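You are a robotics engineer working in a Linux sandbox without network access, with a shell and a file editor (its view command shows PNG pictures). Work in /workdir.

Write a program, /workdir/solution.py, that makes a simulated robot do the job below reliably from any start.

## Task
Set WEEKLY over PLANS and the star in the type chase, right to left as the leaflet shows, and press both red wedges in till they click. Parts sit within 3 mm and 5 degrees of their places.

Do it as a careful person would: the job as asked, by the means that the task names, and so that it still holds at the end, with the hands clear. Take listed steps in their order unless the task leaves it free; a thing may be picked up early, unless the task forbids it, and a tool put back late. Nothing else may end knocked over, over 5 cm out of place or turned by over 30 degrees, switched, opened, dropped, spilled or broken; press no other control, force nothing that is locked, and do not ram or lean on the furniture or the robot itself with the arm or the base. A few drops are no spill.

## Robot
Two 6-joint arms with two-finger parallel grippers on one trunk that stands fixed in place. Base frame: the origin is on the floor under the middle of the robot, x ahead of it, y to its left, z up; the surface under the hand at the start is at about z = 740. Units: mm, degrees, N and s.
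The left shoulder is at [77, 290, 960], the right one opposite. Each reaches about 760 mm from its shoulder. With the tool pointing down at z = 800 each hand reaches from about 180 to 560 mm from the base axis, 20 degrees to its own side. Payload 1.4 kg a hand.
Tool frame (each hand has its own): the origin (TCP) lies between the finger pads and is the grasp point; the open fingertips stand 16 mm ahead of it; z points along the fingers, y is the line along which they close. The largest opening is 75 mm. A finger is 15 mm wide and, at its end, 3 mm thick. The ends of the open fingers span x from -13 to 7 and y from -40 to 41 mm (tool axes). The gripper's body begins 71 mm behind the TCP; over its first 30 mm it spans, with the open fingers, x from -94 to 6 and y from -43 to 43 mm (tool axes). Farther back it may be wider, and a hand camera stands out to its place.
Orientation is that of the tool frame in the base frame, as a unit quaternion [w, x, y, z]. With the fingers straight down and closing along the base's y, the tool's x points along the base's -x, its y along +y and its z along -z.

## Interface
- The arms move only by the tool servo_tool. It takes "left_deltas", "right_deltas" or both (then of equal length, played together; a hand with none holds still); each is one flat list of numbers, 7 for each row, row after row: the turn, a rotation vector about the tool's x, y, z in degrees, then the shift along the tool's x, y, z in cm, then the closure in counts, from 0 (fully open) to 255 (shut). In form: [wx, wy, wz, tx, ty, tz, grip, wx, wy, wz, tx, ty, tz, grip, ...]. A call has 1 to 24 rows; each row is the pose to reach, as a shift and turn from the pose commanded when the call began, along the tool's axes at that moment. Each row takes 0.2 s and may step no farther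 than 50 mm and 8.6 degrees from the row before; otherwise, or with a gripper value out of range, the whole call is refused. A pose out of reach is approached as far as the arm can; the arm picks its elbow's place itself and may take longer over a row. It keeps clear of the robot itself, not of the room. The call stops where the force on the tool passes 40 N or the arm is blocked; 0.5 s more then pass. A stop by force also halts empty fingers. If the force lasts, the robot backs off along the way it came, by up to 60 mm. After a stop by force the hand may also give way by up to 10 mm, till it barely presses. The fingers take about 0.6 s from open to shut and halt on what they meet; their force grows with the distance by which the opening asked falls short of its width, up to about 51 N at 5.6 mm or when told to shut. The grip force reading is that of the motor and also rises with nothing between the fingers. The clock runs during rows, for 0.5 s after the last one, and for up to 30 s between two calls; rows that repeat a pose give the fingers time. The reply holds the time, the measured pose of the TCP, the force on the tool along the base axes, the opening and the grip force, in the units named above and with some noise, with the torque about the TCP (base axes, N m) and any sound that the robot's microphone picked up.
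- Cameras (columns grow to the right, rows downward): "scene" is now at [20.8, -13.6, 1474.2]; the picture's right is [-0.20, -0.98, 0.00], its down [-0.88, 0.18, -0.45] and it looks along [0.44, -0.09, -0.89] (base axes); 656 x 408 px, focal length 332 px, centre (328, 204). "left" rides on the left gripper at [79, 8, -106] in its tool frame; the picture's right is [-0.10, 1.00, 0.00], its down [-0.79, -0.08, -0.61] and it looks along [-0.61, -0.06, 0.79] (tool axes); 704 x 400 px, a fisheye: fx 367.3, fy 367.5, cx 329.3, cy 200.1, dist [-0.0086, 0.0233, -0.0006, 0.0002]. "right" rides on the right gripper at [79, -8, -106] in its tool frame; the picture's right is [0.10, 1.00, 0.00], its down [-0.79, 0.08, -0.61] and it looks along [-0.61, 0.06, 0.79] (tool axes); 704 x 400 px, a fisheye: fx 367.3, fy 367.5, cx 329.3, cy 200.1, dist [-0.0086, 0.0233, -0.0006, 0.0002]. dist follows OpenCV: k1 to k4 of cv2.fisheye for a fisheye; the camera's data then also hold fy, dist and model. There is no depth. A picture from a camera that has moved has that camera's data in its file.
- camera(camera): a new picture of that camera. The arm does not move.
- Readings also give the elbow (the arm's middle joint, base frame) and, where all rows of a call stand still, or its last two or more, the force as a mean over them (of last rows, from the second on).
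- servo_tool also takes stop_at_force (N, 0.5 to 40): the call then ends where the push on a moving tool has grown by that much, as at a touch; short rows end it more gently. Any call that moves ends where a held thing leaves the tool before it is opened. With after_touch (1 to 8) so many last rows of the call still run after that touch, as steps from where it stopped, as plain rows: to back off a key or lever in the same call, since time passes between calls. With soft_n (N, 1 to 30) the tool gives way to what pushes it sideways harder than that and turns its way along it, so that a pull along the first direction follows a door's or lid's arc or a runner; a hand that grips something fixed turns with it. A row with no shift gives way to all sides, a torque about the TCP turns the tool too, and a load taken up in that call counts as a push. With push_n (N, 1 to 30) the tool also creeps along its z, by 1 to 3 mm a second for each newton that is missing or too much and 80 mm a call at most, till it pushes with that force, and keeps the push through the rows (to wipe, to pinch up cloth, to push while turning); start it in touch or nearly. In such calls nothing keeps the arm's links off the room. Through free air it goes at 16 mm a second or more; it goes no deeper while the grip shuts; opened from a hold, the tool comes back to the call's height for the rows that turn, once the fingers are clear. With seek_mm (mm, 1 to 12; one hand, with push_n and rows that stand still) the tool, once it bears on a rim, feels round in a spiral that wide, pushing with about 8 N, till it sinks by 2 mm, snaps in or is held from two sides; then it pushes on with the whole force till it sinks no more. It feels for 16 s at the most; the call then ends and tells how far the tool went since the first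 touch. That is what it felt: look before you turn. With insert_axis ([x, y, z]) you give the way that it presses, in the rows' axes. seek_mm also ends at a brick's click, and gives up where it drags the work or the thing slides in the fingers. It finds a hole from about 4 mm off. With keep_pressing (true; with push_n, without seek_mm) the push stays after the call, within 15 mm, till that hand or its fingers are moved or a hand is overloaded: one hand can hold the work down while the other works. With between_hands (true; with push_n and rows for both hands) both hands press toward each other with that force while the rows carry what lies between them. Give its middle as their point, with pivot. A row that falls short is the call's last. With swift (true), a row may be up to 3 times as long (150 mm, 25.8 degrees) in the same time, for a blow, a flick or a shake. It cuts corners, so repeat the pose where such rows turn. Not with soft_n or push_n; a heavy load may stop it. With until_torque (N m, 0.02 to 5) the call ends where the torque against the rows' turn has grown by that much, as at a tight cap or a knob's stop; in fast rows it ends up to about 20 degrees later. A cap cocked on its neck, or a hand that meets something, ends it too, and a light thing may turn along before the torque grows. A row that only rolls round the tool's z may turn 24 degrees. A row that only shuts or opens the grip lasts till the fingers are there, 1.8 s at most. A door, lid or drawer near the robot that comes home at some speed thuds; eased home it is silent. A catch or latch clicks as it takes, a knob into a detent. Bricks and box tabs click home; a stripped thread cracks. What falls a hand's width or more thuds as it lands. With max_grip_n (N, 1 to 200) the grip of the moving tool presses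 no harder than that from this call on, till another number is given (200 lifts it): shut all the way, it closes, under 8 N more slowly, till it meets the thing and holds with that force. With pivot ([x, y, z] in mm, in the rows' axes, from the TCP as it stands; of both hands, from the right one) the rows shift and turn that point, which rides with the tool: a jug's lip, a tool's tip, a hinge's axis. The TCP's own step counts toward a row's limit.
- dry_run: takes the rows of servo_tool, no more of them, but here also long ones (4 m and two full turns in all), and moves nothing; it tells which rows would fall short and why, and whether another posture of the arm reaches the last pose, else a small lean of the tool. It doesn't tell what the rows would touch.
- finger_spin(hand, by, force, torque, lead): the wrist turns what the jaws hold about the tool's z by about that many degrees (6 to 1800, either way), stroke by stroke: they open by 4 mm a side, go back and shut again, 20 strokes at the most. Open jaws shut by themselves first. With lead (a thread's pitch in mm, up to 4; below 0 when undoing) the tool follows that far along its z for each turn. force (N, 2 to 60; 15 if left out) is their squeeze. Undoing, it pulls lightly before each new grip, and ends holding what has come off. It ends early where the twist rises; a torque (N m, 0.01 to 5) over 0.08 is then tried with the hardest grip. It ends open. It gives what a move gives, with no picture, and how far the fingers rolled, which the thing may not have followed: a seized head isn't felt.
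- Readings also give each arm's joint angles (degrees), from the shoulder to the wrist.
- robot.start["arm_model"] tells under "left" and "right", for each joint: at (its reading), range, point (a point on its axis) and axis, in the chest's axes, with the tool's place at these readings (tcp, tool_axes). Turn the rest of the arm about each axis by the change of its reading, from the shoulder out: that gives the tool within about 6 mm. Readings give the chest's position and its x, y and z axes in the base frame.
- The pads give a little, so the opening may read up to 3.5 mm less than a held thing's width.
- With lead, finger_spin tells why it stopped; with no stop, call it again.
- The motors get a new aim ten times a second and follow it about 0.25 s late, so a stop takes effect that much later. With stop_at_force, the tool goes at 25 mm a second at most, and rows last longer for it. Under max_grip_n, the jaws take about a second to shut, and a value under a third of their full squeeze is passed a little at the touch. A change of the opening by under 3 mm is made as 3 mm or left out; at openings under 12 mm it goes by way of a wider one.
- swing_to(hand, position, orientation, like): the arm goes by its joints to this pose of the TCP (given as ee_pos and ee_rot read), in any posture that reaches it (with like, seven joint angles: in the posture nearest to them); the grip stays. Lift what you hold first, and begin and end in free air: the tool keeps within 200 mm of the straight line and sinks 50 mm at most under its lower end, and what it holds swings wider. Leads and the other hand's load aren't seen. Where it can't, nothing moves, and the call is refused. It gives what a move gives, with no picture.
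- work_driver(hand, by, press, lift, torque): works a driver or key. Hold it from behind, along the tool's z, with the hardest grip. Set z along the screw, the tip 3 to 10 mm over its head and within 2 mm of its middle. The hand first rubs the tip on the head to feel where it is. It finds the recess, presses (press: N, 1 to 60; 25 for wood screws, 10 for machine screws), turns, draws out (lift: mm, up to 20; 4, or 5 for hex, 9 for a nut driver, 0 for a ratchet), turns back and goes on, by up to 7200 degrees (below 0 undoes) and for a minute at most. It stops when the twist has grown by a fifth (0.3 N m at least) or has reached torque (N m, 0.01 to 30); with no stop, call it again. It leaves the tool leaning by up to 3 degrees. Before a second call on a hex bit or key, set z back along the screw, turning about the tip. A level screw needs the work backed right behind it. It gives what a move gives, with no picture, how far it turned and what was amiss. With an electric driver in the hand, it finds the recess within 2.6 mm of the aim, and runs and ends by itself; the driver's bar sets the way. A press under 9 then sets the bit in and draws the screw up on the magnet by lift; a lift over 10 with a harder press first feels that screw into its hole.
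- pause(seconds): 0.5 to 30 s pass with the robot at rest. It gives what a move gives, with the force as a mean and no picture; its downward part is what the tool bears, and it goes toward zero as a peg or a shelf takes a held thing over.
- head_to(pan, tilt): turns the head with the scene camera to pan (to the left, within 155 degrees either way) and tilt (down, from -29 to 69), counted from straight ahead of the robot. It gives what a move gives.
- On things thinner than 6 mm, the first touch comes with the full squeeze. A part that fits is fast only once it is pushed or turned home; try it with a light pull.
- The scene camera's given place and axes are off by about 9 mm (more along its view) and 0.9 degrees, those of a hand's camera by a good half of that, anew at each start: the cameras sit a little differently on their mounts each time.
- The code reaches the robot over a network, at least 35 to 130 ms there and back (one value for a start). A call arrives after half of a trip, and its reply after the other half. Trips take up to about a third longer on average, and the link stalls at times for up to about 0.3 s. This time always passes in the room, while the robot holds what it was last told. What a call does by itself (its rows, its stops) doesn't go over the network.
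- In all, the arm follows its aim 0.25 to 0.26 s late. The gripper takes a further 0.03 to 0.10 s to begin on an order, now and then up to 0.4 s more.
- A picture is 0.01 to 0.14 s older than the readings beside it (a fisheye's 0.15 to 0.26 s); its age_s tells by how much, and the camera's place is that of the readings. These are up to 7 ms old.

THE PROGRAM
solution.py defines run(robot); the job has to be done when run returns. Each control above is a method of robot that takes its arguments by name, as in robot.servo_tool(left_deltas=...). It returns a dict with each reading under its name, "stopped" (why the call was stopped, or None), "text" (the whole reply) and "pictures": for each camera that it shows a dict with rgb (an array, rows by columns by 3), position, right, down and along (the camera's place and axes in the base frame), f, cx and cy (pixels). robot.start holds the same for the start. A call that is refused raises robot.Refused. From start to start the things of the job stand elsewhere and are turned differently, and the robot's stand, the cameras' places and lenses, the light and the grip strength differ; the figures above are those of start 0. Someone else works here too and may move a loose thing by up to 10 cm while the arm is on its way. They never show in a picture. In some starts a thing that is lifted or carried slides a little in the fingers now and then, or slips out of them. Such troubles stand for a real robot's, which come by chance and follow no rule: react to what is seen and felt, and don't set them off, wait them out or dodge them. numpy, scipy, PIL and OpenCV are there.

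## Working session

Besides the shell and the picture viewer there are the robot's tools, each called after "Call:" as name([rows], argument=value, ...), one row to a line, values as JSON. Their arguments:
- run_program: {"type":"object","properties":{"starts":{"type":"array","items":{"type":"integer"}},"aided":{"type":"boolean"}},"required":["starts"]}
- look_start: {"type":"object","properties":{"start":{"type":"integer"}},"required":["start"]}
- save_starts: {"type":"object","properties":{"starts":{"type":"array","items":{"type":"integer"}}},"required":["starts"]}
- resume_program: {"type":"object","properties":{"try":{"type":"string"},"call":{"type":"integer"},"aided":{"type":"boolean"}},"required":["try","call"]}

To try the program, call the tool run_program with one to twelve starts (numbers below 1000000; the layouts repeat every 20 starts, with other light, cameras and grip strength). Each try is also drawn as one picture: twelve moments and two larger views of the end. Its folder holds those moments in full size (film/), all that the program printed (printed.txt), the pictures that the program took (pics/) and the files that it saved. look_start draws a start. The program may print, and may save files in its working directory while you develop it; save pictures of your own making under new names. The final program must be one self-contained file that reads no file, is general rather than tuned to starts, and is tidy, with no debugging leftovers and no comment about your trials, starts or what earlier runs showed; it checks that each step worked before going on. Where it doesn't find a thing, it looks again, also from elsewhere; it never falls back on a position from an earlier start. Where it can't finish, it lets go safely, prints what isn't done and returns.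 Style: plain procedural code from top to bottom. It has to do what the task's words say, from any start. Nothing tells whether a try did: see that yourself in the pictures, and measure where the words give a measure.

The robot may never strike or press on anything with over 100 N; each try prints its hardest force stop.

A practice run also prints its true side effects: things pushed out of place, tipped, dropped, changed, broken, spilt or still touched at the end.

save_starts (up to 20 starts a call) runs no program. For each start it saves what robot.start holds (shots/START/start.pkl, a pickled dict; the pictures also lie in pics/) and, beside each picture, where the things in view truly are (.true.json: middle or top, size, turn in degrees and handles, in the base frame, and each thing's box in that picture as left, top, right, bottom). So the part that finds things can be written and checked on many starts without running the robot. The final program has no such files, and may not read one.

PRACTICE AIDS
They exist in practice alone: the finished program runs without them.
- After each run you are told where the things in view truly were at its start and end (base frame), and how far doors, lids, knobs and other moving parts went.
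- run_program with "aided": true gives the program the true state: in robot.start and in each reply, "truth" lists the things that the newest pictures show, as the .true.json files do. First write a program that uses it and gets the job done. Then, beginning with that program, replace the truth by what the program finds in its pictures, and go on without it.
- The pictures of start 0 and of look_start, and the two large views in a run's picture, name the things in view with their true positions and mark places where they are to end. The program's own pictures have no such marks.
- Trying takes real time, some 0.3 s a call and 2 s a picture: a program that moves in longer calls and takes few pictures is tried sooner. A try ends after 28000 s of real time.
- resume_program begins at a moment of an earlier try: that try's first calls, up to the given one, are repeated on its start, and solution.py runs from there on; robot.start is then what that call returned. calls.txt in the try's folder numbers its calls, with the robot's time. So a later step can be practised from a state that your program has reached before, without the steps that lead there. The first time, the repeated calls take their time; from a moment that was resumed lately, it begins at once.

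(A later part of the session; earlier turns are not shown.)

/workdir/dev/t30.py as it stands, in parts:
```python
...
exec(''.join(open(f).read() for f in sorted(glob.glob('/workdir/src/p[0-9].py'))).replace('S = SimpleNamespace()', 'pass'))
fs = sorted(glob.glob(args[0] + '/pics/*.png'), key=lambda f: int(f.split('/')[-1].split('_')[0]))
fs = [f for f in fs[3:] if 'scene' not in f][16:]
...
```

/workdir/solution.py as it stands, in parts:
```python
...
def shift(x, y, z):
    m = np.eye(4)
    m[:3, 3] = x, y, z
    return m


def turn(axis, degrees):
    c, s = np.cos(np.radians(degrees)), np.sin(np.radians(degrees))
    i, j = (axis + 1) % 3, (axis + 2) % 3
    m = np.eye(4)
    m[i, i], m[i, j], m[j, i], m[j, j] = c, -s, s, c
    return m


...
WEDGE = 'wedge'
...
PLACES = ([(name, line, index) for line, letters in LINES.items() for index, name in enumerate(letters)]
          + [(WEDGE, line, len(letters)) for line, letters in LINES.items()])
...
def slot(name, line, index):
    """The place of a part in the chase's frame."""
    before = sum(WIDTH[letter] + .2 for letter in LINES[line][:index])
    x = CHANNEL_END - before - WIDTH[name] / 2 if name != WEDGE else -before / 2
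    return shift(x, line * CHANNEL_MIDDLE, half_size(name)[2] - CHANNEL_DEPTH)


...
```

Call:
run_program(starts=[210,211,212,213,214,215,216,217,218,219,229,224])

```text
start 210: the program ran to its end; ended at 1013 s after 507 calls; force stops 0; side effects: none; picture: runs/030_start210/film.png
truly, at the start (base frame, mm): type chase middle [380.0, -7.0, 750.0], turned 39.0 degrees; letter w type block middle [325.0, 207.0, 758.0], turned -130.0 degrees; letter e type block middle [447.0, -384.0, 758.0], turned 92.0 degrees; letter e type block middle [425.0, 170.0, 758.0], turned -74.0 degrees; letter k type block middle [311.0, -314.0, 758.0], turned 63.0 degrees; letter l type block middle [396.0, -379.0, 758.0], turned -20.0 degrees; letter y type block middle [204.0, 317.0, 758.0], turned 157.0 degrees; letter p type block middle [409.0, 216.0, 758.0], turned 57.0 degrees; letter l type block middle [292.0, -425.0, 758.0], turned 29.0 degrees; letter a type block middle [401.0, -432.0, 758.0], turned -35.0 degrees; letter n type block middle [418.0, 261.0, 758.0], turned -84.0 degrees; letter s type block middle [295.0, -222.0, 758.0], turned -9.0 degrees; star type block middle [338.0, 343.0, 758.0], turned -21.0 degrees; locking wedge middle [296.0, 359.0, 755.0], turned -52.0 degrees; locking wedge middle [221.0, 197.0, 756.0], turned 14.0 degrees; first type tray middle [321.0, 262.0, 745.0], turned -94.0 degrees
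truly, at the end (base frame, mm): type chase middle [378.0, -5.0, 750.0], turned 40.0 degrees; letter w type block middle [408.0, 53.0, 762.0], turned 40.0 degrees; letter e type block middle [375.0, 25.0, 762.0], turned 40.0 degrees; letter e type block middle [390.0, 38.0, 762.0], turned 40.0 degrees; letter k type block middle [359.0, 12.0, 762.0], turned 40.0 degrees; letter l type block middle [430.0, 4.0, 762.0], turned 40.0 degrees; letter y type block middle [327.0, -14.0, 762.0], turned 39.0 degrees; letter p type block middle [445.0, 17.0, 762.0], turned 40.0 degrees; letter l type block middle [343.0, -1.0, 762.0], turned 40.0 degrees; letter a type block middle [414.0, -9.0, 762.0], turned 40.0 degrees; letter n type block middle [396.0, -24.0, 762.0], turned 40.0 degrees; letter s type block middle [380.0, -38.0, 762.0], turned 40.0 degrees; star type block middle [363.0, -52.0, 762.0], turned 40.0 degrees; locking wedge middle [311.0, -27.0, 761.0], turned -140.0 degrees; locking wedge middle [345.0, -67.0, 761.0], turned -140.0 degrees; letter r type block middle [246.0, -400.0, 758.0], turned -96.0 degrees
Both lines are set and locked.

start 211: the program ran to its end; ended at 913 s after 459 calls; force stops 0; side effects: none; picture: runs/030_start211/film.png
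truly, at the start (base frame, mm): type chase middle [382.0, 36.0, 750.0], turned -108.0 degrees; letter w type block middle [399.0, 359.0, 758.0], turned -151.0 degrees; letter e type block middle [455.0, -352.0, 758.0], turned -50.0 degrees; letter e type block middle [260.0, 405.0, 758.0], turned 170.0 degrees; letter k type block middle [515.0, -369.0, 758.0], turned 175.0 degrees; letter l type block middle [476.0, -257.0, 758.0], turned -58.0 degrees; letter y type block middle [250.0, 313.0, 758.0], turned 72.0 degrees; letter p type block middle [484.0, 425.0, 758.0], turned -10.0 degrees; letter l type block middle [411.0, -277.0, 758.0], turned -131.0 degrees; letter a type block middle [277.0, -264.0, 758.0], turned 18.0 degrees; letter n type block middle [485.0, 277.0, 758.0], turned -83.0 degrees; letter s type block middle [505.0, -192.0, 758.0], turned -101.0 degrees; star type block middle [361.0, 245.0, 758.0], turned 130.0 degrees; locking wedge middle [304.0, 317.0, 756.0], turned -128.0 degrees; locking wedge middle [315.0, 251.0, 756.0], turned 14.0 degrees; letter r type block middle [326.0, -351.0, 758.0], turned -80.0 degrees
truly, at the end (base frame, mm): type chase middle [382.0, 36.0, 750.0], turned -108.0 degrees; letter w type block middle [388.0, -30.0, 762.0], turned -108.0 degrees; letter e type block middle [401.0, 12.0, 762.0], turned -108.0 degrees; letter e type block middle [395.0, -7.0, 762.0], turned -108.0 degrees; letter k type block middle [408.0, 32.0, 762.0], turned -108.0 degrees; letter l type block middle [343.0, 1.0, 762.0], turned -109.0 degrees; letter y type block middle [421.0, 70.0, 762.0], turned -108.0 degrees; letter p type block middle [336.0, -17.0, 762.0], turned -108.0 degrees; letter l type block middle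 [414.0, 51.0, 762.0], turned -108.0 degrees; letter a type block middle [350.0, 21.0, 762.0], turned -109.0 degrees; letter n type block middle [357.0, 43.0, 762.0], turned 71.0 degrees; letter s type block middle [364.0, 63.0, 762.0], turned -109.0 degrees; star type block middle [371.0, 84.0, 762.0], turned -109.0 degrees; locking wedge middle [427.0, 90.0, 761.0], turned 72.0 degrees; locking wedge middle [378.0, 106.0, 761.0], turned -108.0 degrees; letter t type block middle [298.0, 415.0, 758.0], turned -97.0 degrees
Both lines are set and locked.

start 212: the program ran to its end; ended at 1047 s after 533 calls; force stops 0; side effects: none; picture: runs/030_start212/film.png
truly, at the start (base frame, mm): type chase middle [402.0, -83.0, 750.0], turned -173.0 degrees; letter w type block middle [429.0, 266.0, 758.0], turned 58.0 degrees; letter e type block middle [498.0, -373.0, 758.0], turned 32.0 degrees; letter e type block middle [509.0, 250.0, 758.0], turned -1.0 degrees; letter k type block middle [481.0, -308.0, 758.0], turned -118.0 degrees; letter l type block middle [329.0, -236.0, 758.0], turned 58.0 degrees; letter y type block middle [375.0, 139.0, 758.0], turned -147.0 degrees; letter p type block middle [364.0, 184.0, 758.0], turned 7.0 degrees; letter l type block middle [274.0, -281.0, 758.0], turned 153.0 degrees; letter a type block middle [401.0, -391.0, 758.0], turned -155.0 degrees; letter n type block middle [266.0, 239.0, 758.0], turned -2.0 degrees; letter s type block middle [280.0, -216.0, 758.0], turned -65.0 degrees; star type block middle [426.0, 191.0, 758.0], turned 145.0 degrees; locking wedge middle [269.0, 303.0, 756.0], turned -129.0 degrees; locking wedge middle [298.0, 150.0, 756.0], turned -116.0 degrees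; letter m type block middle [374.0, -249.0, 758.0], turned -90.0 degrees
truly, at the end (base frame, mm): type chase middle [402.0, -83.0, 750.0], turned -173.0 degrees; letter w type block middle [345.0, -115.0, 762.0], turned -173.0 degrees; letter e type block middle [389.0, -110.0, 762.0], turned -173.0 degrees; letter e type block middle [369.0, -113.0, 762.0], turned -173.0 degrees; letter k type block middle [410.0, -108.0, 762.0], turned -173.0 degrees; letter l type block middle [354.0, -62.0, 762.0], turned -173.0 degrees; letter y type block middle [450.0, -103.0, 762.0], turned -173.0 degrees; letter p type block middle [335.0, -65.0, 762.0], turned -173.0 degrees; letter l type block middle [430.0, -105.0, 762.0], turned -173.0 degrees; letter a type block middle [374.0, -60.0, 762.0], turned -173.0 degrees; letter n type block middle [398.0, -57.0, 762.0], turned 7.0 degrees; letter s type block middle [419.0, -54.0, 762.0], turned -173.0 degrees; star type block middle [441.0, -52.0, 762.0], turned -173.0 degrees; locking wedge middle [470.0, -101.0, 761.0], turned 7.0 degrees; locking wedge middle [464.0, -49.0, 761.0], turned -173.0 degrees; letter r type block middle [300.0, -395.0, 758.0], turned -84.0 degrees
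Both lines are set and locked.

start 213: the program ran to its end; ended at 994 s after 503 calls; force stops 0; side effects: none; picture: runs/030_start213/film.png
truly, at the start (base frame, mm): type chase middle [315.0, -48.0, 750.0], turned 111.0 degrees; letter w type block middle [322.0, 297.0, 758.0], turned 30.0 degrees; letter e type block middle [449.0, -390.0, 758.0], turned -76.0 degrees; letter e type block middle [362.0, 214.0, 758.0], turned 34.0 degrees; letter k type block middle [261.0, -318.0, 758.0], turned 72.0 degrees; letter l type block middle [341.0, -202.0, 752.0], turned -81.0 degrees; letter y type block middle [256.0, 331.0, 758.0], turned -86.0 degrees; letter p type block middle [437.0, 251.0, 758.0], turned -81.0 degrees; letter l type block middle [334.0, -406.0, 758.0], turned 46.0 degrees; letter a type block middle [393.0, -335.0, 758.0], turned -173.0 degrees; letter n type block middle [374.0, 166.0, 758.0], turned -35.0 degrees; letter s type block middle [302.0, -265.0, 758.0], turned -98.0 degrees; star type block middle [291.0, 246.0, 758.0], turned -29.0 degrees; locking wedge middle [239.0, 244.0, 756.0], turned -172.0 degrees; locking wedge middle [314.0, 139.0, 756.0], turned -49.0 degrees; first type tray middle [343.0, 218.0, 745.0], turned -91.0 degrees
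truly, at the end (base frame, mm): type chase middle [315.0, -48.0, 750.0], turned 110.0 degrees; letter w type block middle [269.0, -1.0, 762.0], turned 110.0 degrees; letter e type block middle [278.0, -23.0, 762.0], turned 110.0 degrees; letter e type block middle [285.0, -41.0, 762.0], turned 110.0 degrees; letter k type block middle [292.0, -61.0, 762.0], turned 110.0 degrees; letter l type block middle [299.0, -81.0, 762.0], turned 110.0 degrees; letter y type block middle [306.0, -99.0, 762.0], turned 110.0 degrees; letter p type block middle [317.0, 22.0, 762.0], turned 110.0 degrees; letter l type block middle [324.0, 4.0, 762.0], turned 110.0 degrees; letter a type block middle [331.0, -16.0, 762.0], turned 110.0 degrees; letter n type block middle [339.0, -38.0, 762.0], turned -70.0 degrees; letter s type block middle [347.0, -58.0, 762.0], turned 111.0 degrees; star type block middle [354.0, -79.0, 762.0], turned 110.0 degrees; locking wedge middle [362.0, -101.0, 761.0], turned -69.0 degrees; locking wedge middle [313.0, -119.0, 761.0], turned -70.0 degrees; letter r type block middle [255.0, -428.0, 758.0], turned -91.0 degrees
Both lines are set and locked.

start 214: the program ran to its end; ended at 1042 s after 542 calls; force stops 0; side effects: none; picture: runs/030_start214/film.png
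truly, at the start (base frame, mm): type chase middle [447.0, -52.0, 750.0], turned 54.0 degrees; letter w type block middle [410.0, 309.0, 758.0], turned -102.0 degrees; letter e type block middle [538.0, -294.0, 758.0], turned -172.0 degrees; letter e type block middle [463.0, 205.0, 758.0], turned -163.0 degrees; letter k type block middle [536.0, -359.0, 758.0], turned 153.0 degrees; letter l type block middle [491.0, -262.0, 758.0], turned 97.0 degrees; letter y type block middle [559.0, 290.0, 758.0], turned 85.0 degrees; letter p type block middle [518.0, 327.0, 758.0], turned -121.0 degrees; letter l type block middle [406.0, -252.0, 758.0], turned 179.0 degrees; letter a type block middle [359.0, -316.0, 758.0], turned 178.0 degrees; letter n type block middle [367.0, 168.0, 758.0], turned -151.0 degrees; letter s type block middle [444.0, -451.0, 758.0], turned 151.0 degrees; star type block middle [455.0, 298.0, 758.0], turned 171.0 degrees; locking wedge middle [356.0, 251.0, 756.0], turned -95.0 degrees; locking wedge middle [318.0, 167.0, 756.0], turned 119.0 degrees; letter r type block middle [359.0, -420.0, 758.0], turned -90.0 degrees
truly, at the end (base frame, mm): type chase middle [445.0, -50.0, 750.0], turned 53.0 degrees; letter w type block middle [460.0, 14.0, 762.0], turned 53.0 degrees; letter e type block middle [434.0, -21.0, 762.0], turned 53.0 degrees; letter e type block middle [446.0, -6.0, 762.0], turned 53.0 degrees; letter k type block middle [421.0, -38.0, 762.0], turned 53.0 degrees; letter l type block middle [409.0, -55.0, 762.0], turned 53.0 degrees; letter y type block middle [397.0, -71.0, 762.0], turned 53.0 degrees; letter p type block middle [505.0, -14.0, 762.0], turned 53.0 degrees; letter l type block middle [493.0,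 -29.0, 762.0], turned 53.0 degrees; letter a type block middle [480.0, -46.0, 762.0], turned 53.0 degrees; letter n type block middle [466.0, -65.0, 762.0], turned -127.0 degrees; letter s type block middle [454.0, -82.0, 762.0], turned 53.0 degrees; star type block middle [441.0, -100.0, 762.0], turned 54.0 degrees; locking wedge middle [385.0, -88.0, 761.0], turned -127.0 degrees; locking wedge middle [427.0, -119.0, 761.0], turned 53.0 degrees; letter r type block middle [359.0, -420.0, 758.0], turned -90.0 degrees
Both lines are set and locked.

start 215: the program ran to its end; ended at 898 s after 468 calls; force stops 0; side effects: none; picture: runs/030_start215/film.png
truly, at the start (base frame, mm): type chase middle [351.0, 15.0, 750.0], turned 177.0 degrees; letter w type block middle [338.0, 378.0, 758.0], turned 14.0 degrees; letter e type block middle [411.0, -247.0, 758.0], turned -118.0 degrees; letter e type block middle [415.0, 423.0, 758.0], turned -174.0 degrees; letter k type block middle [324.0, -287.0, 758.0], turned 110.0 degrees; letter l type block middle [391.0, -324.0, 758.0], turned 12.0 degrees; letter y type block middle [319.0, 266.0, 758.0], turned 37.0 degrees; letter p type block middle [437.0, 375.0, 758.0], turned 159.0 degrees; letter l type block middle [466.0, -226.0, 758.0], turned -145.0 degrees; letter a type block middle [443.0, -151.0, 758.0], turned -15.0 degrees; letter n type block middle [359.0, 223.0, 758.0], turned -170.0 degrees; letter s type block middle [233.0, -187.0, 758.0], turned -148.0 degrees; star type block middle [297.0, 219.0, 758.0], turned -62.0 degrees; locking wedge middle [238.0, 317.0, 756.0], turned 126.0 degrees; locking wedge middle [243.0, 217.0, 756.0], turned 4.0 degrees; first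 type tray middle [340.0, 323.0, 745.0], turned -84.0 degrees
truly, at the end (base frame, mm): type chase middle [350.0, 15.0, 750.0], turned 177.0 degrees; letter w type block middle [289.0, -9.0, 762.0], turned 177.0 degrees; letter e type block middle [333.0, -10.0, 762.0], turned 177.0 degrees; letter e type block middle [313.0, -10.0, 762.0], turned 177.0 degrees; letter k type block middle [354.0, -11.0, 762.0], turned 177.0 degrees; letter l type block middle [306.0, 43.0, 762.0], turned 177.0 degrees; letter y type block middle [394.0, -13.0, 762.0], turned 177.0 degrees; letter p type block middle [287.0, 44.0, 762.0], turned 177.0 degrees; letter l type block middle [374.0, -12.0, 762.0], turned 177.0 degrees; letter a type block middle [327.0, 42.0, 762.0], turned 177.0 degrees; letter n type block middle [351.0, 41.0, 762.0], turned 177.0 degrees; letter s type block middle [372.0, 40.0, 762.0], turned 177.0 degrees; star type block middle [394.0, 39.0, 762.0], turned 177.0 degrees; locking wedge middle [415.0, -14.0, 761.0], turned 177.0 degrees; locking wedge middle [417.0, 38.0, 761.0], turned -3.0 degrees; letter t type block middle [255.0, 387.0, 758.0], turned -88.0 degrees
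Both lines are set and locked.

start 216: the program ran to its end; ended at 911 s after 444 calls; force stops 0; side effects: none; picture: runs/030_start216/film.png
truly, at the start (base frame, mm): type chase middle [352.0, -5.0, 750.0], turned 28.0 degrees; letter w type block middle [362.0, 340.0, 758.0], turned -160.0 degrees; letter e type block middle [449.0, -304.0, 758.0], turned 179.0 degrees; letter e type block middle [331.0, 390.0, 758.0], turned -162.0 degrees; letter k type block middle [245.0, -219.0, 758.0], turned 35.0 degrees; letter l type block middle [394.0, -305.0, 758.0], turned 121.0 degrees; letter y type block middle [375.0, 237.0, 758.0], turned -118.0 degrees; letter p type block middle [461.0, 370.0, 758.0], turned 178.0 degrees; letter l type block middle [328.0, -401.0, 758.0], turned -115.0 degrees; letter a type block middle [215.0, -334.0, 758.0], turned 68.0 degrees; letter n type block middle [409.0, 349.0, 758.0], turned -113.0 degrees; letter s type block middle [303.0, -267.0, 758.0], turned 41.0 degrees; star type block middle [446.0, 225.0, 758.0], turned 159.0 degrees; locking wedge middle [275.0, 253.0, 756.0], turned 53.0 degrees; locking wedge middle [274.0, 180.0, 756.0], turned -76.0 degrees; first type tray middle [335.0, 282.0, 745.0], turned -91.0 degrees
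truly, at the end (base frame, mm): type chase middle [352.0, -3.0, 750.0], turned 27.0 degrees; letter w type block middle [394.0, 48.0, 762.0], turned 28.0 degrees; letter e type block middle [355.0, 27.0, 762.0], turned 28.0 degrees; letter e type block middle [372.0, 36.0, 762.0], turned 28.0 degrees; letter k type block middle [336.0, 17.0, 762.0], turned 28.0 degrees; letter l type block middle [404.0, -6.0, 762.0], turned 28.0 degrees; letter y type block middle [300.0, -1.0, 762.0], turned 28.0 degrees; letter p type block middle [422.0, 3.0, 762.0], turned 28.0 degrees; letter l type block middle [318.0, 8.0, 762.0], turned 28.0 degrees; letter a type block middle [386.0, -15.0, 762.0], turned 28.0 degrees; letter n type block middle [365.0, -26.0, 762.0], turned -152.0 degrees; letter s type block middle [346.0, -36.0, 762.0], turned 27.0 degrees; star type block middle [326.0, -46.0, 762.0], turned 27.0 degrees; locking wedge middle [306.0, -57.0, 761.0], turned 28.0 degrees; locking wedge middle [282.0, -11.0, 761.0], turned 29.0 degrees; letter t type block middle [258.0, 355.0, 758.0], turned -95.0 degrees
Both lines are set and locked.

start 217: the program ran to its end; ended at 1040 s after 564 calls; force stops 0; side effects: none; picture: runs/030_start217/film.png
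truly, at the start (base frame, mm): type chase middle [515.0, -86.0, 750.0], turned -12.0 degrees; letter w type block middle [447.0, 232.0, 758.0], turned -173.0 degrees; letter e type block middle [499.0, -370.0, 758.0], turned -120.0 degrees; letter e type block middle [512.0, 167.0, 758.0], turned 180.0 degrees; letter k type block middle [512.0, -446.0, 758.0], turned -92.0 degrees; letter l type block middle [569.0, -325.0, 758.0], turned -147.0 degrees; letter y type block middle [542.0, 108.0, 758.0], turned -26.0 degrees; letter p type block middle [455.0, 174.0, 758.0], turned 56.0 degrees; letter l type block middle [492.0, -526.0, 752.0], turned 68.0 degrees; letter a type block middle [549.0, -401.0, 758.0], turned 113.0 degrees; letter n type block middle [614.0, 344.0, 752.0], turned 18.0 degrees; letter s type block middle [361.0, -283.0, 758.0], turned -74.0 degrees; star type block middle [590.0, 87.0, 758.0], turned 17.0 degrees; locking wedge middle [390.0, 165.0, 756.0], turned -164.0 degrees; locking wedge middle [395.0, 77.0, 756.0], turned -28.0 degrees; letter r type block middle [399.0, -436.0, 758.0], turned -86.0 degrees
truly, at the end (base frame, mm): type chase middle [516.0, -86.0, 750.0], turned -12.0 degrees; letter w type block middle [580.0, -74.0, 762.0], turned -13.0 degrees; letter e type block middle [556.0, -68.0, 762.0], turned -13.0 degrees; letter e type block middle [537.0, -64.0, 762.0], turned -13.0 degrees; letter k type block middle [517.0, -59.0, 762.0], turned -13.0 degrees; letter l type block middle [554.0, -121.0, 762.0], turned -12.0 degrees; letter y type block middle [477.0, -51.0, 762.0], turned -13.0 degrees; letter p type block middle [573.0, -126.0, 762.0], turned -12.0 degrees; letter l type block middle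 [497.0, -55.0, 762.0], turned -13.0 degrees; letter a type block middle [534.0, -117.0, 762.0], turned -12.0 degrees; letter n type block middle [511.0, -112.0, 762.0], turned -12.0 degrees; letter s type block middle [490.0, -107.0, 762.0], turned -12.0 degrees; star type block middle [468.0, -102.0, 762.0], turned -13.0 degrees; locking wedge middle [457.0, -46.0, 761.0], turned 168.0 degrees; locking wedge middle [446.0, -97.0, 761.0], turned 169.0 degrees; letter r type block middle [399.0, -436.0, 758.0], turned -86.0 degrees
Both lines are set and locked.

start 218: the program ran to its end; ended at 1261 s after 669 calls; force stops 0; side effects: none; picture: runs/030_start218/film.png
truly, at the start (base frame, mm): type chase middle [487.0, -88.0, 750.0], turned 145.0 degrees; letter w type block middle [386.0, 285.0, 758.0], turned 11.0 degrees; letter e type block middle [451.0, -437.0, 758.0], turned 68.0 degrees; letter e type block middle [592.0, 54.0, 750.0], turned 148.0 degrees; letter k type block middle [473.0, -375.0, 758.0], turned 0.0 degrees; letter l type block middle [596.0, -481.0, 752.0], turned 122.0 degrees; letter y type block middle [303.0, 165.0, 758.0], turned 108.0 degrees; letter p type block middle [493.0, 110.0, 758.0], turned -111.0 degrees; letter l type block middle [504.0, -455.0, 758.0], turned -133.0 degrees; letter a type block middle [543.0, -301.0, 758.0], turned -52.0 degrees; letter n type block middle [411.0, 147.0, 758.0], turned -109.0 degrees; letter s type block middle [412.0, -332.0, 758.0], turned -96.0 degrees; star type block middle [339.0, 116.0, 758.0], turned 164.0 degrees; locking wedge middle [408.0, 204.0, 756.0], turned -159.0 degrees; locking wedge middle [379.0, 48.0, 750.0], turned -151.0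 degrees; letter r type block middle [362.0, -419.0, 758.0], turned -91.0 degrees
truly, at the end (base frame, mm): type chase middle [485.0, -91.0, 750.0], turned 144.0 degrees; letter w type block middle [421.0, -76.0, 762.0], turned 144.0 degrees; letter e type block middle [441.0, -91.0, 762.0], turned 144.0 degrees; letter e type block middle [456.0, -102.0, 762.0], turned 144.0 degrees; letter k type block middle [473.0, -114.0, 762.0], turned 144.0 degrees; letter l type block middle [464.0, -43.0, 762.0], turned 144.0 degrees; letter y type block middle [506.0, -139.0, 762.0], turned 144.0 degrees; letter p type block middle [448.0, -32.0, 762.0], turned 144.0 degrees; letter l type block middle [490.0, -127.0, 762.0], turned 144.0 degrees; letter a type block middle [481.0, -55.0, 762.0], turned 144.0 degrees; letter n type block middle [500.0, -69.0, 762.0], turned 144.0 degrees; letter s type block middle [517.0, -82.0, 762.0], turned 144.0 degrees; star type block middle [536.0, -95.0, 762.0], turned 144.0 degrees; locking wedge middle [553.0, -109.0, 761.0], turned -36.0 degrees; locking wedge middle [523.0, -151.0, 761.0], turned 144.0 degrees; letter r type block middle [362.0, -419.0, 758.0], turned -91.0 degrees
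Both lines are set and locked.

start 219: the program ran to its end; ended at 908 s after 489 calls; force stops 0; side effects: none; picture: runs/030_start219/film.png
truly, at the start (base frame, mm): type chase middle [414.0, 33.0, 750.0], turned 7.0 degrees; letter w type block middle [514.0, 347.0, 758.0], turned 118.0 degrees; letter e type block middle [536.0, -193.0, 758.0], turned 172.0 degrees; letter e type block middle [524.0, 290.0, 758.0], turned -140.0 degrees; letter k type block middle [521.0, -387.0, 752.0], turned 93.0 degrees; letter l type block middle [324.0, -156.0, 758.0], turned -5.0 degrees; letter y type block middle [441.0, 257.0, 758.0], turned -1.0 degrees; letter p type block middle [385.0, 193.0, 758.0], turned 118.0 degrees; letter l type block middle [400.0, -195.0, 758.0], turned 43.0 degrees; letter a type block middle [459.0, -321.0, 758.0], turned 133.0 degrees; letter n type block middle [572.0, 278.0, 758.0], turned 11.0 degrees; letter s type block middle [379.0, -115.0, 758.0], turned 25.0 degrees; star type block middle [510.0, 190.0, 758.0], turned -177.0 degrees; locking wedge middle [407.0, 327.0, 756.0], turned 93.0 degrees; locking wedge middle [380.0, 266.0, 756.0], turned 176.0 degrees; letter r type block middle [366.0, -297.0, 758.0], turned -88.0 degrees
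truly, at the end (base frame, mm): type chase middle [414.0, 33.0, 750.0], turned 7.0 degrees; letter w type block middle [471.0, 66.0, 762.0], turned 7.0 degrees; letter e type block middle [447.0, 63.0, 762.0], turned 7.0 degrees; letter e type block middle [427.0, 61.0, 762.0], turned 7.0 degrees; letter k type block middle [406.0, 58.0, 762.0], turned 7.0 degrees; letter l type block middle [462.0, 13.0, 762.0], turned 7.0 degrees; letter y type block middle [366.0, 53.0, 762.0], turned 7.0 degrees; letter p type block middle [481.0, 15.0, 762.0], turned 7.0 degrees; letter l type block middle [386.0, 56.0, 762.0], turned 7.0 degrees; letter a type block middle [442.0, 10.0, 762.0], turned 7.0 degrees; letter n type block middle [418.0, 7.0, 762.0], turned 7.0 degrees; letter s type block middle [397.0, 4.0, 762.0], turned 7.0 degrees; star type block middle [375.0, 2.0, 762.0], turned 7.0 degrees; locking wedge middle [352.0, -1.0, 761.0], turned -173.0 degrees; locking wedge middle [346.0, 51.0, 761.0], turned -173.0 degrees; letter t type block middle [382.0, 374.0, 758.0], turned -95.0 degrees
Both lines are set and locked.

start 229: the program ran to its end; ended at 889 s after 445 calls; force stops 0; side effects: none; picture: runs/030_start229/film.png
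truly, at the start (base frame, mm): type chase middle [393.0, -19.0, 750.0], turned -34.0 degrees; letter w type block middle [448.0, 207.0, 758.0], turned -155.0 degrees; letter e type block middle [527.0, -359.0, 758.0], turned 46.0 degrees; letter e type block middle [470.0, 273.0, 758.0], turned -165.0 degrees; letter k type block middle [354.0, -311.0, 758.0], turned 152.0 degrees; letter l type block middle [395.0, -269.0, 758.0], turned 77.0 degrees; letter y type block middle [517.0, 382.0, 758.0], turned 113.0 degrees; letter p type block middle [338.0, 301.0, 758.0], turned 59.0 degrees; letter l type block middle [308.0, -341.0, 758.0], turned 0.0 degrees; letter a type block middle [389.0, -420.0, 758.0], turned -171.0 degrees; letter n type block middle [495.0, 321.0, 758.0], turned -139.0 degrees; letter s type block middle [451.0, -394.0, 758.0], turned -3.0 degrees; star type block middle [554.0, 251.0, 758.0], turned -145.0 degrees; locking wedge middle [295.0, 205.0, 750.0], turned 14.0 degrees; locking wedge middle [403.0, 198.0, 756.0], turned -39.0 degrees; letter t type block middle [345.0, 344.0, 758.0], turned -84.0 degrees
truly, at the end (base frame, mm): type chase middle [393.0, -20.0, 750.0], turned -34.0 degrees; letter w type block middle [457.0, -33.0, 762.0], turned -35.0 degrees; letter e type block middle [437.0, -19.0, 762.0], turned -35.0 degrees; letter e type block middle [421.0, -7.0, 762.0], turned -35.0 degrees; letter k type block middle [404.0, 4.0, 762.0], turned -35.0 degrees; letter l type block middle [387.0, 16.0, 762.0], turned -35.0 degrees; letter y type block middle [371.0, 27.0, 762.0], turned -35.0 degrees; letter p type block middle [431.0, -78.0, 762.0], turned -35.0 degrees; letter l type block middle [416.0,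 -66.0, 762.0], turned -35.0 degrees; letter a type block middle [398.0, -55.0, 762.0], turned -35.0 degrees; letter n type block middle [379.0, -42.0, 762.0], turned 145.0 degrees; letter s type block middle [361.0, -29.0, 762.0], turned -35.0 degrees; star type block middle [343.0, -17.0, 762.0], turned -35.0 degrees; locking wedge middle [353.0, 39.0, 761.0], turned -34.0 degrees; locking wedge middle [324.0, -4.0, 761.0], turned -34.0 degrees; letter r type block middle [348.0, -399.0, 758.0], turned -92.0 degrees
Both lines are set and locked.

start 224: the program ran to its end; ended at 924 s after 479 calls; force stops 0; side effects: none; picture: runs/030_start224/film.png
truly, at the start (base frame, mm): type chase middle [304.0, 50.0, 750.0], turned -28.0 degrees; letter w type block middle [468.0, 392.0, 758.0], turned -149.0 degrees; letter e type block middle [435.0, -375.0, 758.0], turned 82.0 degrees; letter e type block middle [253.0, 316.0, 758.0], turned -131.0 degrees; letter k type block middle [252.0, -278.0, 758.0], turned -6.0 degrees; letter l type block middle [395.0, -180.0, 758.0], turned 81.0 degrees; letter y type block middle [370.0, 234.0, 758.0], turned -124.0 degrees; letter p type block middle [458.0, 336.0, 758.0], turned -28.0 degrees; letter l type block middle [356.0, -349.0, 758.0], turned 162.0 degrees; letter a type block middle [453.0, -333.0, 758.0], turned 95.0 degrees; letter n type block middle [399.0, 276.0, 758.0], turned -165.0 degrees; letter s type block middle [318.0, -301.0, 758.0], turned 128.0 degrees; star type block middle [345.0, 351.0, 758.0], turned 176.0 degrees; locking wedge middle [300.0, 261.0, 756.0], turned -123.0 degrees; locking wedge middle [251.0, 220.0, 756.0], turned -177.0 degrees; letter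 m type block middle [337.0, -188.0, 758.0], turned -93.0 degrees
truly, at the end (base frame, mm): type chase middle [304.0, 49.0, 750.0], turned -28.0 degrees; letter w type block middle [370.0, 44.0, 762.0], turned -28.0 degrees; letter e type block middle [348.0, 56.0, 762.0], turned -28.0 degrees; letter e type block middle [331.0, 65.0, 762.0], turned -28.0 degrees; letter k type block middle [312.0, 75.0, 762.0], turned -28.0 degrees; letter l type block middle [294.0, 84.0, 762.0], turned -28.0 degrees; letter y type block middle [277.0, 94.0, 762.0], turned -28.0 degrees; letter p type block middle [349.0, -4.0, 762.0], turned -28.0 degrees; letter l type block middle [332.0, 5.0, 762.0], turned -28.0 degrees; letter a type block middle [314.0, 15.0, 762.0], turned -28.0 degrees; letter n type block middle [293.0, 26.0, 762.0], turned 152.0 degrees; letter s type block middle [274.0, 36.0, 762.0], turned -28.0 degrees; star type block middle [254.0, 46.0, 762.0], turned -28.0 degrees; locking wedge middle [258.0, 103.0, 761.0], turned 153.0 degrees; locking wedge middle [234.0, 57.0, 761.0], turned 152.0 degrees; letter t type block middle [275.0, 388.0, 758.0], turned -101.0 degrees
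Both lines are set and locked.
```

```bash
cd /workdir; ls runs/030_start218 runs/030_start218/film | head -40; grep -n "^WIDTH\|^LINES\|^PLACES\|^CHANNEL\|def slot" -A3 solution.py | head -50; grep -n "'N':" solution.py; grep -n "^OUTLINES" -B12 -A6 solution.py | cut -c1-160
```

```text
runs/030_start218:
calls.txt
film
film.png
pics
printed.txt
solution.py

runs/030_start218/film:
00_0s.png
01_36s.png
02_85s.png
03_148s.png
04_212s.png
05_300s.png
06_411s.png
07_572s.png
08_746s.png
09_920s.png
10_1078s.png
11_1261s.png
317:CHANNEL_END, CHANNEL_MIDDLE, CHANNEL_HALF, CHANNEL_DEPTH = 75.05, 26.05, 12.35, 10
318:LINES = {1: 'WEEKLY', -1: 'PLANS*'}
319-WEDGE = 'wedge'
320-BLANK = 'blank'  # a block whose face is not uppermost
321-ASKEW = 'askew'  # a part that rests in no known way
322:PLACES = ([(name, line, index) for line, letters in LINES.items() for index, name in enumerate(letters)]
323-          + [(WEDGE, line, len(letters)) for line, letters in LINES.items()])
324:WIDTH = {'W': 28.9, 'E': 19.6, 'K': 22., 'L': 17.8, 'Y': 21.5, 'P': 19.7, 'A': 23., 'N': 24.4, 'S': 18., '*': 26.6,
325-         'M': 27., 'R': 22., 'T': 21., WEDGE: 18., BLANK: 21., ASKEW: 33.}
326-RELIEF = 2  # how far a letter's face stands above its wood
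327-# The letters' faces as they are seen from above, that is mirrored; a bar parts an outline from its hole.
--
375:def slot(name, line, index):
376-    """The place of a part in the chase's frame."""
377-    before = sum(WIDTH[letter] + .2 for letter in LINES[line][:index])
378-    x = CHANNEL_END - before - WIDTH[name] / 2 if name != WEDGE else -before / 2
324:WIDTH = {'W': 28.9, 'E': 19.6, 'K': 22., 'L': 17.8, 'Y': 21.5, 'P': 19.7, 'A': 23., 'N': 24.4, 'S': 18., '*': 26.6,
337:    'N': '-10.5,-10 -4.3,-10 5.8,4.7 5.8,-10 10.5,-10 10.5,10 4.3,10 -5.8,-4.7 -5.8,10 -10.5,10',
334-    'P': '4.1,-10 8.4,-10 8.4,10 -1.4,10 -5.1,9.3 -7.9,7.3 -8.5,3.7 -7.8,.1 -5.1,-2.4 -1.6,-3.2 4.1,-3.2 | '
335-         '4.1,6.5 4.1,.5 -1.3,.5 -3.4,1.5 -3.9,3.6 -3.2,5.6 -1.2,6.5',
336-    'A': '-10.1,-10 -5.6,-10 -3.9,-4.9 3.9,-4.9 5.6,-10 10.1,-10 2.7,10 -2.7,10 | -2.8,-1.6 0,6.9 2.8,-1.6',
337-    'N': '-10.5,-10 -4.3,-10 5.8,4.7 5.8,-10 10.5,-10 10.5,10 4.3,10 -5.8,-4.7 -5.8,10 -10.5,10',
338-    'S': '-3.7,4.3 -2.4,6.4 -.2,6.9 1.9,6.3 2.5,5 2.2,2.7 .3,2.4 -5.8,.4 -7.5,-1.8 -7.6,-5.2 -6.9,-8 -3.8,-10 '
339-         '-.2,-10.3 3.5,-9.8 6.6,-7.9 7.7,-4.7 4.2,-3.9 2.5,-6.4 -.2,-6.9 -2.8,-6.5 -3.7,-4.8 -3.3,-2.5 -1.1,-2.1 '
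340-         '4.9,-.1 6.8,2.3 6.8,5.3 5.9,8.1 3.2,9.9 -.2,10.2 -3.9,9.9 -6.5,8.1 -7.3,5',
341-    '*': '0,10.4 -2.9,2.9 -11,2.5 -4.7,-2.5 -6.8,-10.4 0,-5.9 6.8,-10.4 4.7,-2.5 11,2.5 2.9,2.9',
342-    'M': '-11.9,-10 -7.5,-10 -7.5,6.6 -2,-10 2,-10 7.5,6.6 7.5,-10 11.9,-10 11.9,10 5.1,10 0,-4.4 -5.1,10 -11.9,10',
343-    'R': '5,-10 9.4,-10 9.4,10 -2.1,10 -5.7,9.2 -8.1,7 -8.5,3.7 -7.6,.4 -4.5,-2 -9.4,-10 -4.4,-10 0,-2.6 5,-2.6 | '
344-         '5,6.6 5,1.1 -1.7,1.1 -3.5,2.2 -3.9,3.8 -3.4,5.5 -1.7,6.6',
345-    'T': '-2.3,-10 2.3,-10 2.3,6.5 8.9,6.5 8.9,10 -8.9,10 -8.9,6.5 -2.3,6.5'}
346:OUTLINES = {name: [np.array([point.split(',') for point in loop.split()], float) for loop in text.split('|')]
347-            for name, text in FACES.items()}
348-TAPER = np.array([2.9, .6, 7.6])  # of the wedge's foot: by how much it narrows along x and y, and its height
349-CORNERS = np.array(list(itertools.product((-1, 1), repeat=3)))
350-# The right hand's fingers as its camera sees them (tool axes, y from each finger's inner face).
351-FINGER_CHAINS = [
352-    (-1, [(2.7, -25.1, -67.3), (4.6, -23.8, -49.3), (5.5, -7.4, -11.8), (5.1, -2.6, 16.8), (3.6, .15, 17.5),
```

View /workdir/runs/030_start218/film.png

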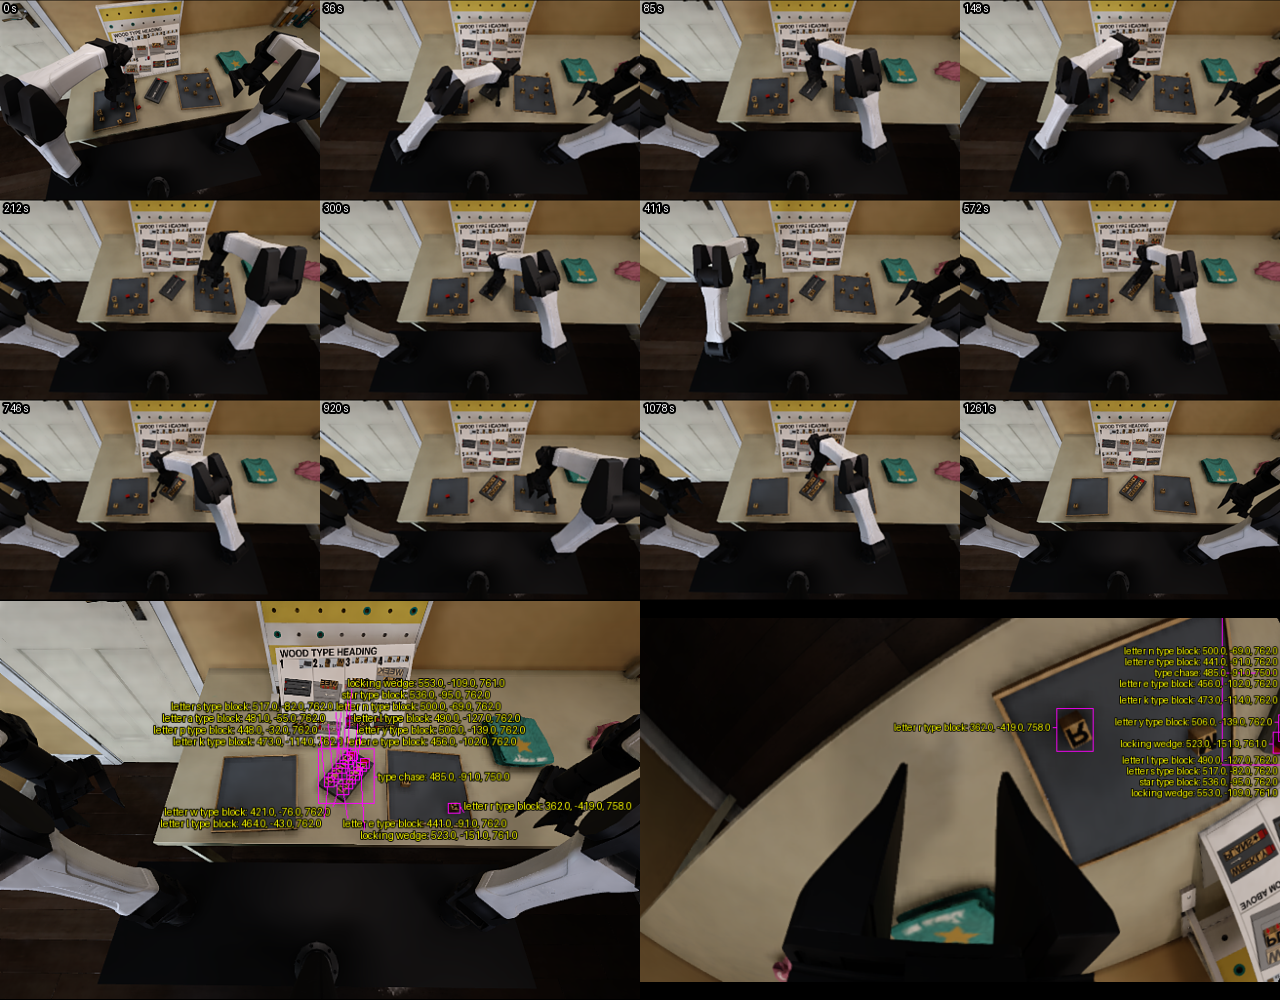

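```bash
cd /workdir; export OMP_NUM_THREADS=1; python3 - <<'EOF'
import cv2, glob, numpy as np
ims = []
for r in sorted(glob.glob('runs/030_*')):
    fs = sorted([f for f in glob.glob(r + '/pics/*.png') if 'scene' not in f], key=lambda f: int(f.split('/')[-1].split('_')[0]))
    im = cv2.imread(fs[-1])[0:260, 170:510]; im = cv2.resize(im, None, fx=1.15, fy=1.15, interpolation=cv2.INTER_CUBIC)
    im = np.clip(255 * (im / 255.) ** .75, 0, 255).astype(np.uint8)
    cv2.putText(im, r[-3:], (4, 18), 0, .6, (0, 255, 255), 2); ims.append(im)
cv2.imwrite('v/a.png', np.vstack([np.hstack(ims[i:i + 4]) for i in (0, 4, 8)]))
exec(open('solution.py').read())
D = {
210: "378 -5 40|408 53 40|390 38 40|375 25 40|359 12 40|343 -1 40|327 -14 39|445 17 40|430 4 40|414 -9 40|396 -24 40|380 -38 40|363 -52 40|311 -27 -140|345 -67 -140",
211: "382 36 -108|388 -30 -108|395 -7 -108|401 12 -108|408 32 -108|414 51 -108|421 70 -108|336 -17 -108|343 1 -109|350 21 -109|357 43 71|364 63 -109|371 84 -109|427 90 72|378 106 -108",
212: "402 -83 -173|345 -115 -173|369 -113 -173|389 -110 -173|410 -108 -173|430 -105 -173|450 -103 -173|335 -65 -173|354 -62 -173|374 -60 -173|398 -57 7|419 -54 -173|441 -52 -173|470 -101 7|464 -49 -173",
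213: "315 -48 110|269 -1 110|278 -23 110|285 -41 110|292 -61 110|299 -81 110|306 -99 110|317 22 110|324 4 110|331 -16 110|339 -38 -70|347 -58 111|354 -79 110|313 -119 -70|362 -101 -69",
214: "445 -50 53|460 14 53|446 -6 53|434 -21 53|421 -38 53|409 -55 53|397 -71 53|505 -14 53|493 -29 53|480 -46 53|466 -65 -127|454 -82 53|441 -100 54|385 -88 -127|427 -119 53",
215: "350 15 177|289 -9 177|313 -10 177|333 -10 177|354 -11 177|374 -12 177|394 -13 177|287 44 177|306 43 177|327 42 177|351 41 177|372 40 177|394 39 177|415 -14 177|417 38 -3",
216: "352 -3 27|394 48 28|372 36 28|355 27 28|336 17 28|318 8 28|300 -1 28|422 3 28|404 -6 28|386 -15 28|365 -26 -152|346 -36 27|326 -46 27|282 -11 29|306 -57 28",
217: "516 -86 -12|580 -74 -13|556 -68 -13|537 -64 -13|517 -59 -13|497 -55 -13|477 -51 -13|573 -126 -12|554 -121 -12|534 -117 -12|511 -112 -12|490 -107 -12|468 -102 -13|457 -46 168|446 -97 169",
218: "485 -91 144|421 -76 144|441 -91 144|456 -102 144|473 -114 144|490 -127 144|506 -139 144|448 -32 144|464 -43 144|481 -55 144|500 -69 144|517 -82 144|536 -95 144|523 -151 144|553 -109 -36",
219: "414 33 7|471 66 7|447 63 7|427 61 7|406 58 7|386 56 7|366 53 7|481 15 7|462 13 7|442 10 7|418 7 7|397 4 7|375 2 7|346 51 -173|352 -1 -173",
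229: "393 -20 -34|457 -33 -35|437 -19 -35|421 -7 -35|404 4 -35|387 16 -35|371 27 -35|431 -78 -35|416 -66 -35|398 -55 -35|379 -42 145|361 -29 -35|343 -17 -35|353 39 -34|324 -4 -34",
224: "304 49 -28|370 44 -28|348 56 -28|331 65 -28|312 75 -28|294 84 -28|277 94 -28|349 -4 -28|332 5 -28|314 15 -28|293 26 152|274 36 -28|254 46 -28|258 103 153|234 57 152"}
for k, t in D.items():
    v = np.array([r.split() for r in t.split('|')], float); ch = shift(*v[0, :2], 760) @ turn(2, v[0, 2])
    d = [norm((ch @ slot(*p))[:2, 3] - r[:2]) for p, r in zip(PLACES, v[1:])]
    a = [abs((r[2] - v[0, 2] + 90) % 180 - 90) if p[0] in ('N', WEDGE) else abs((r[2] - v[0, 2] + 180) % 360 - 180) for p, r in zip(PLACES, v[1:])]
    print(k, 'worst %.1f mm, %.0f deg' % (max(d), max(a)))
EOF
```

```text
210 worst 1.3 mm, 1 deg
211 worst 1.5 mm, 1 deg
212 worst 1.3 mm, 0 deg
213 worst 1.3 mm, 1 deg
214 worst 1.5 mm, 1 deg
215 worst 1.5 mm, 0 deg
216 worst 1.6 mm, 2 deg
217 worst 1.8 mm, 1 deg
218 worst 1.6 mm, 0 deg
219 worst 1.1 mm, 0 deg
229 worst 2.0 mm, 1 deg
224 worst 1.1 mm, 1 deg
```

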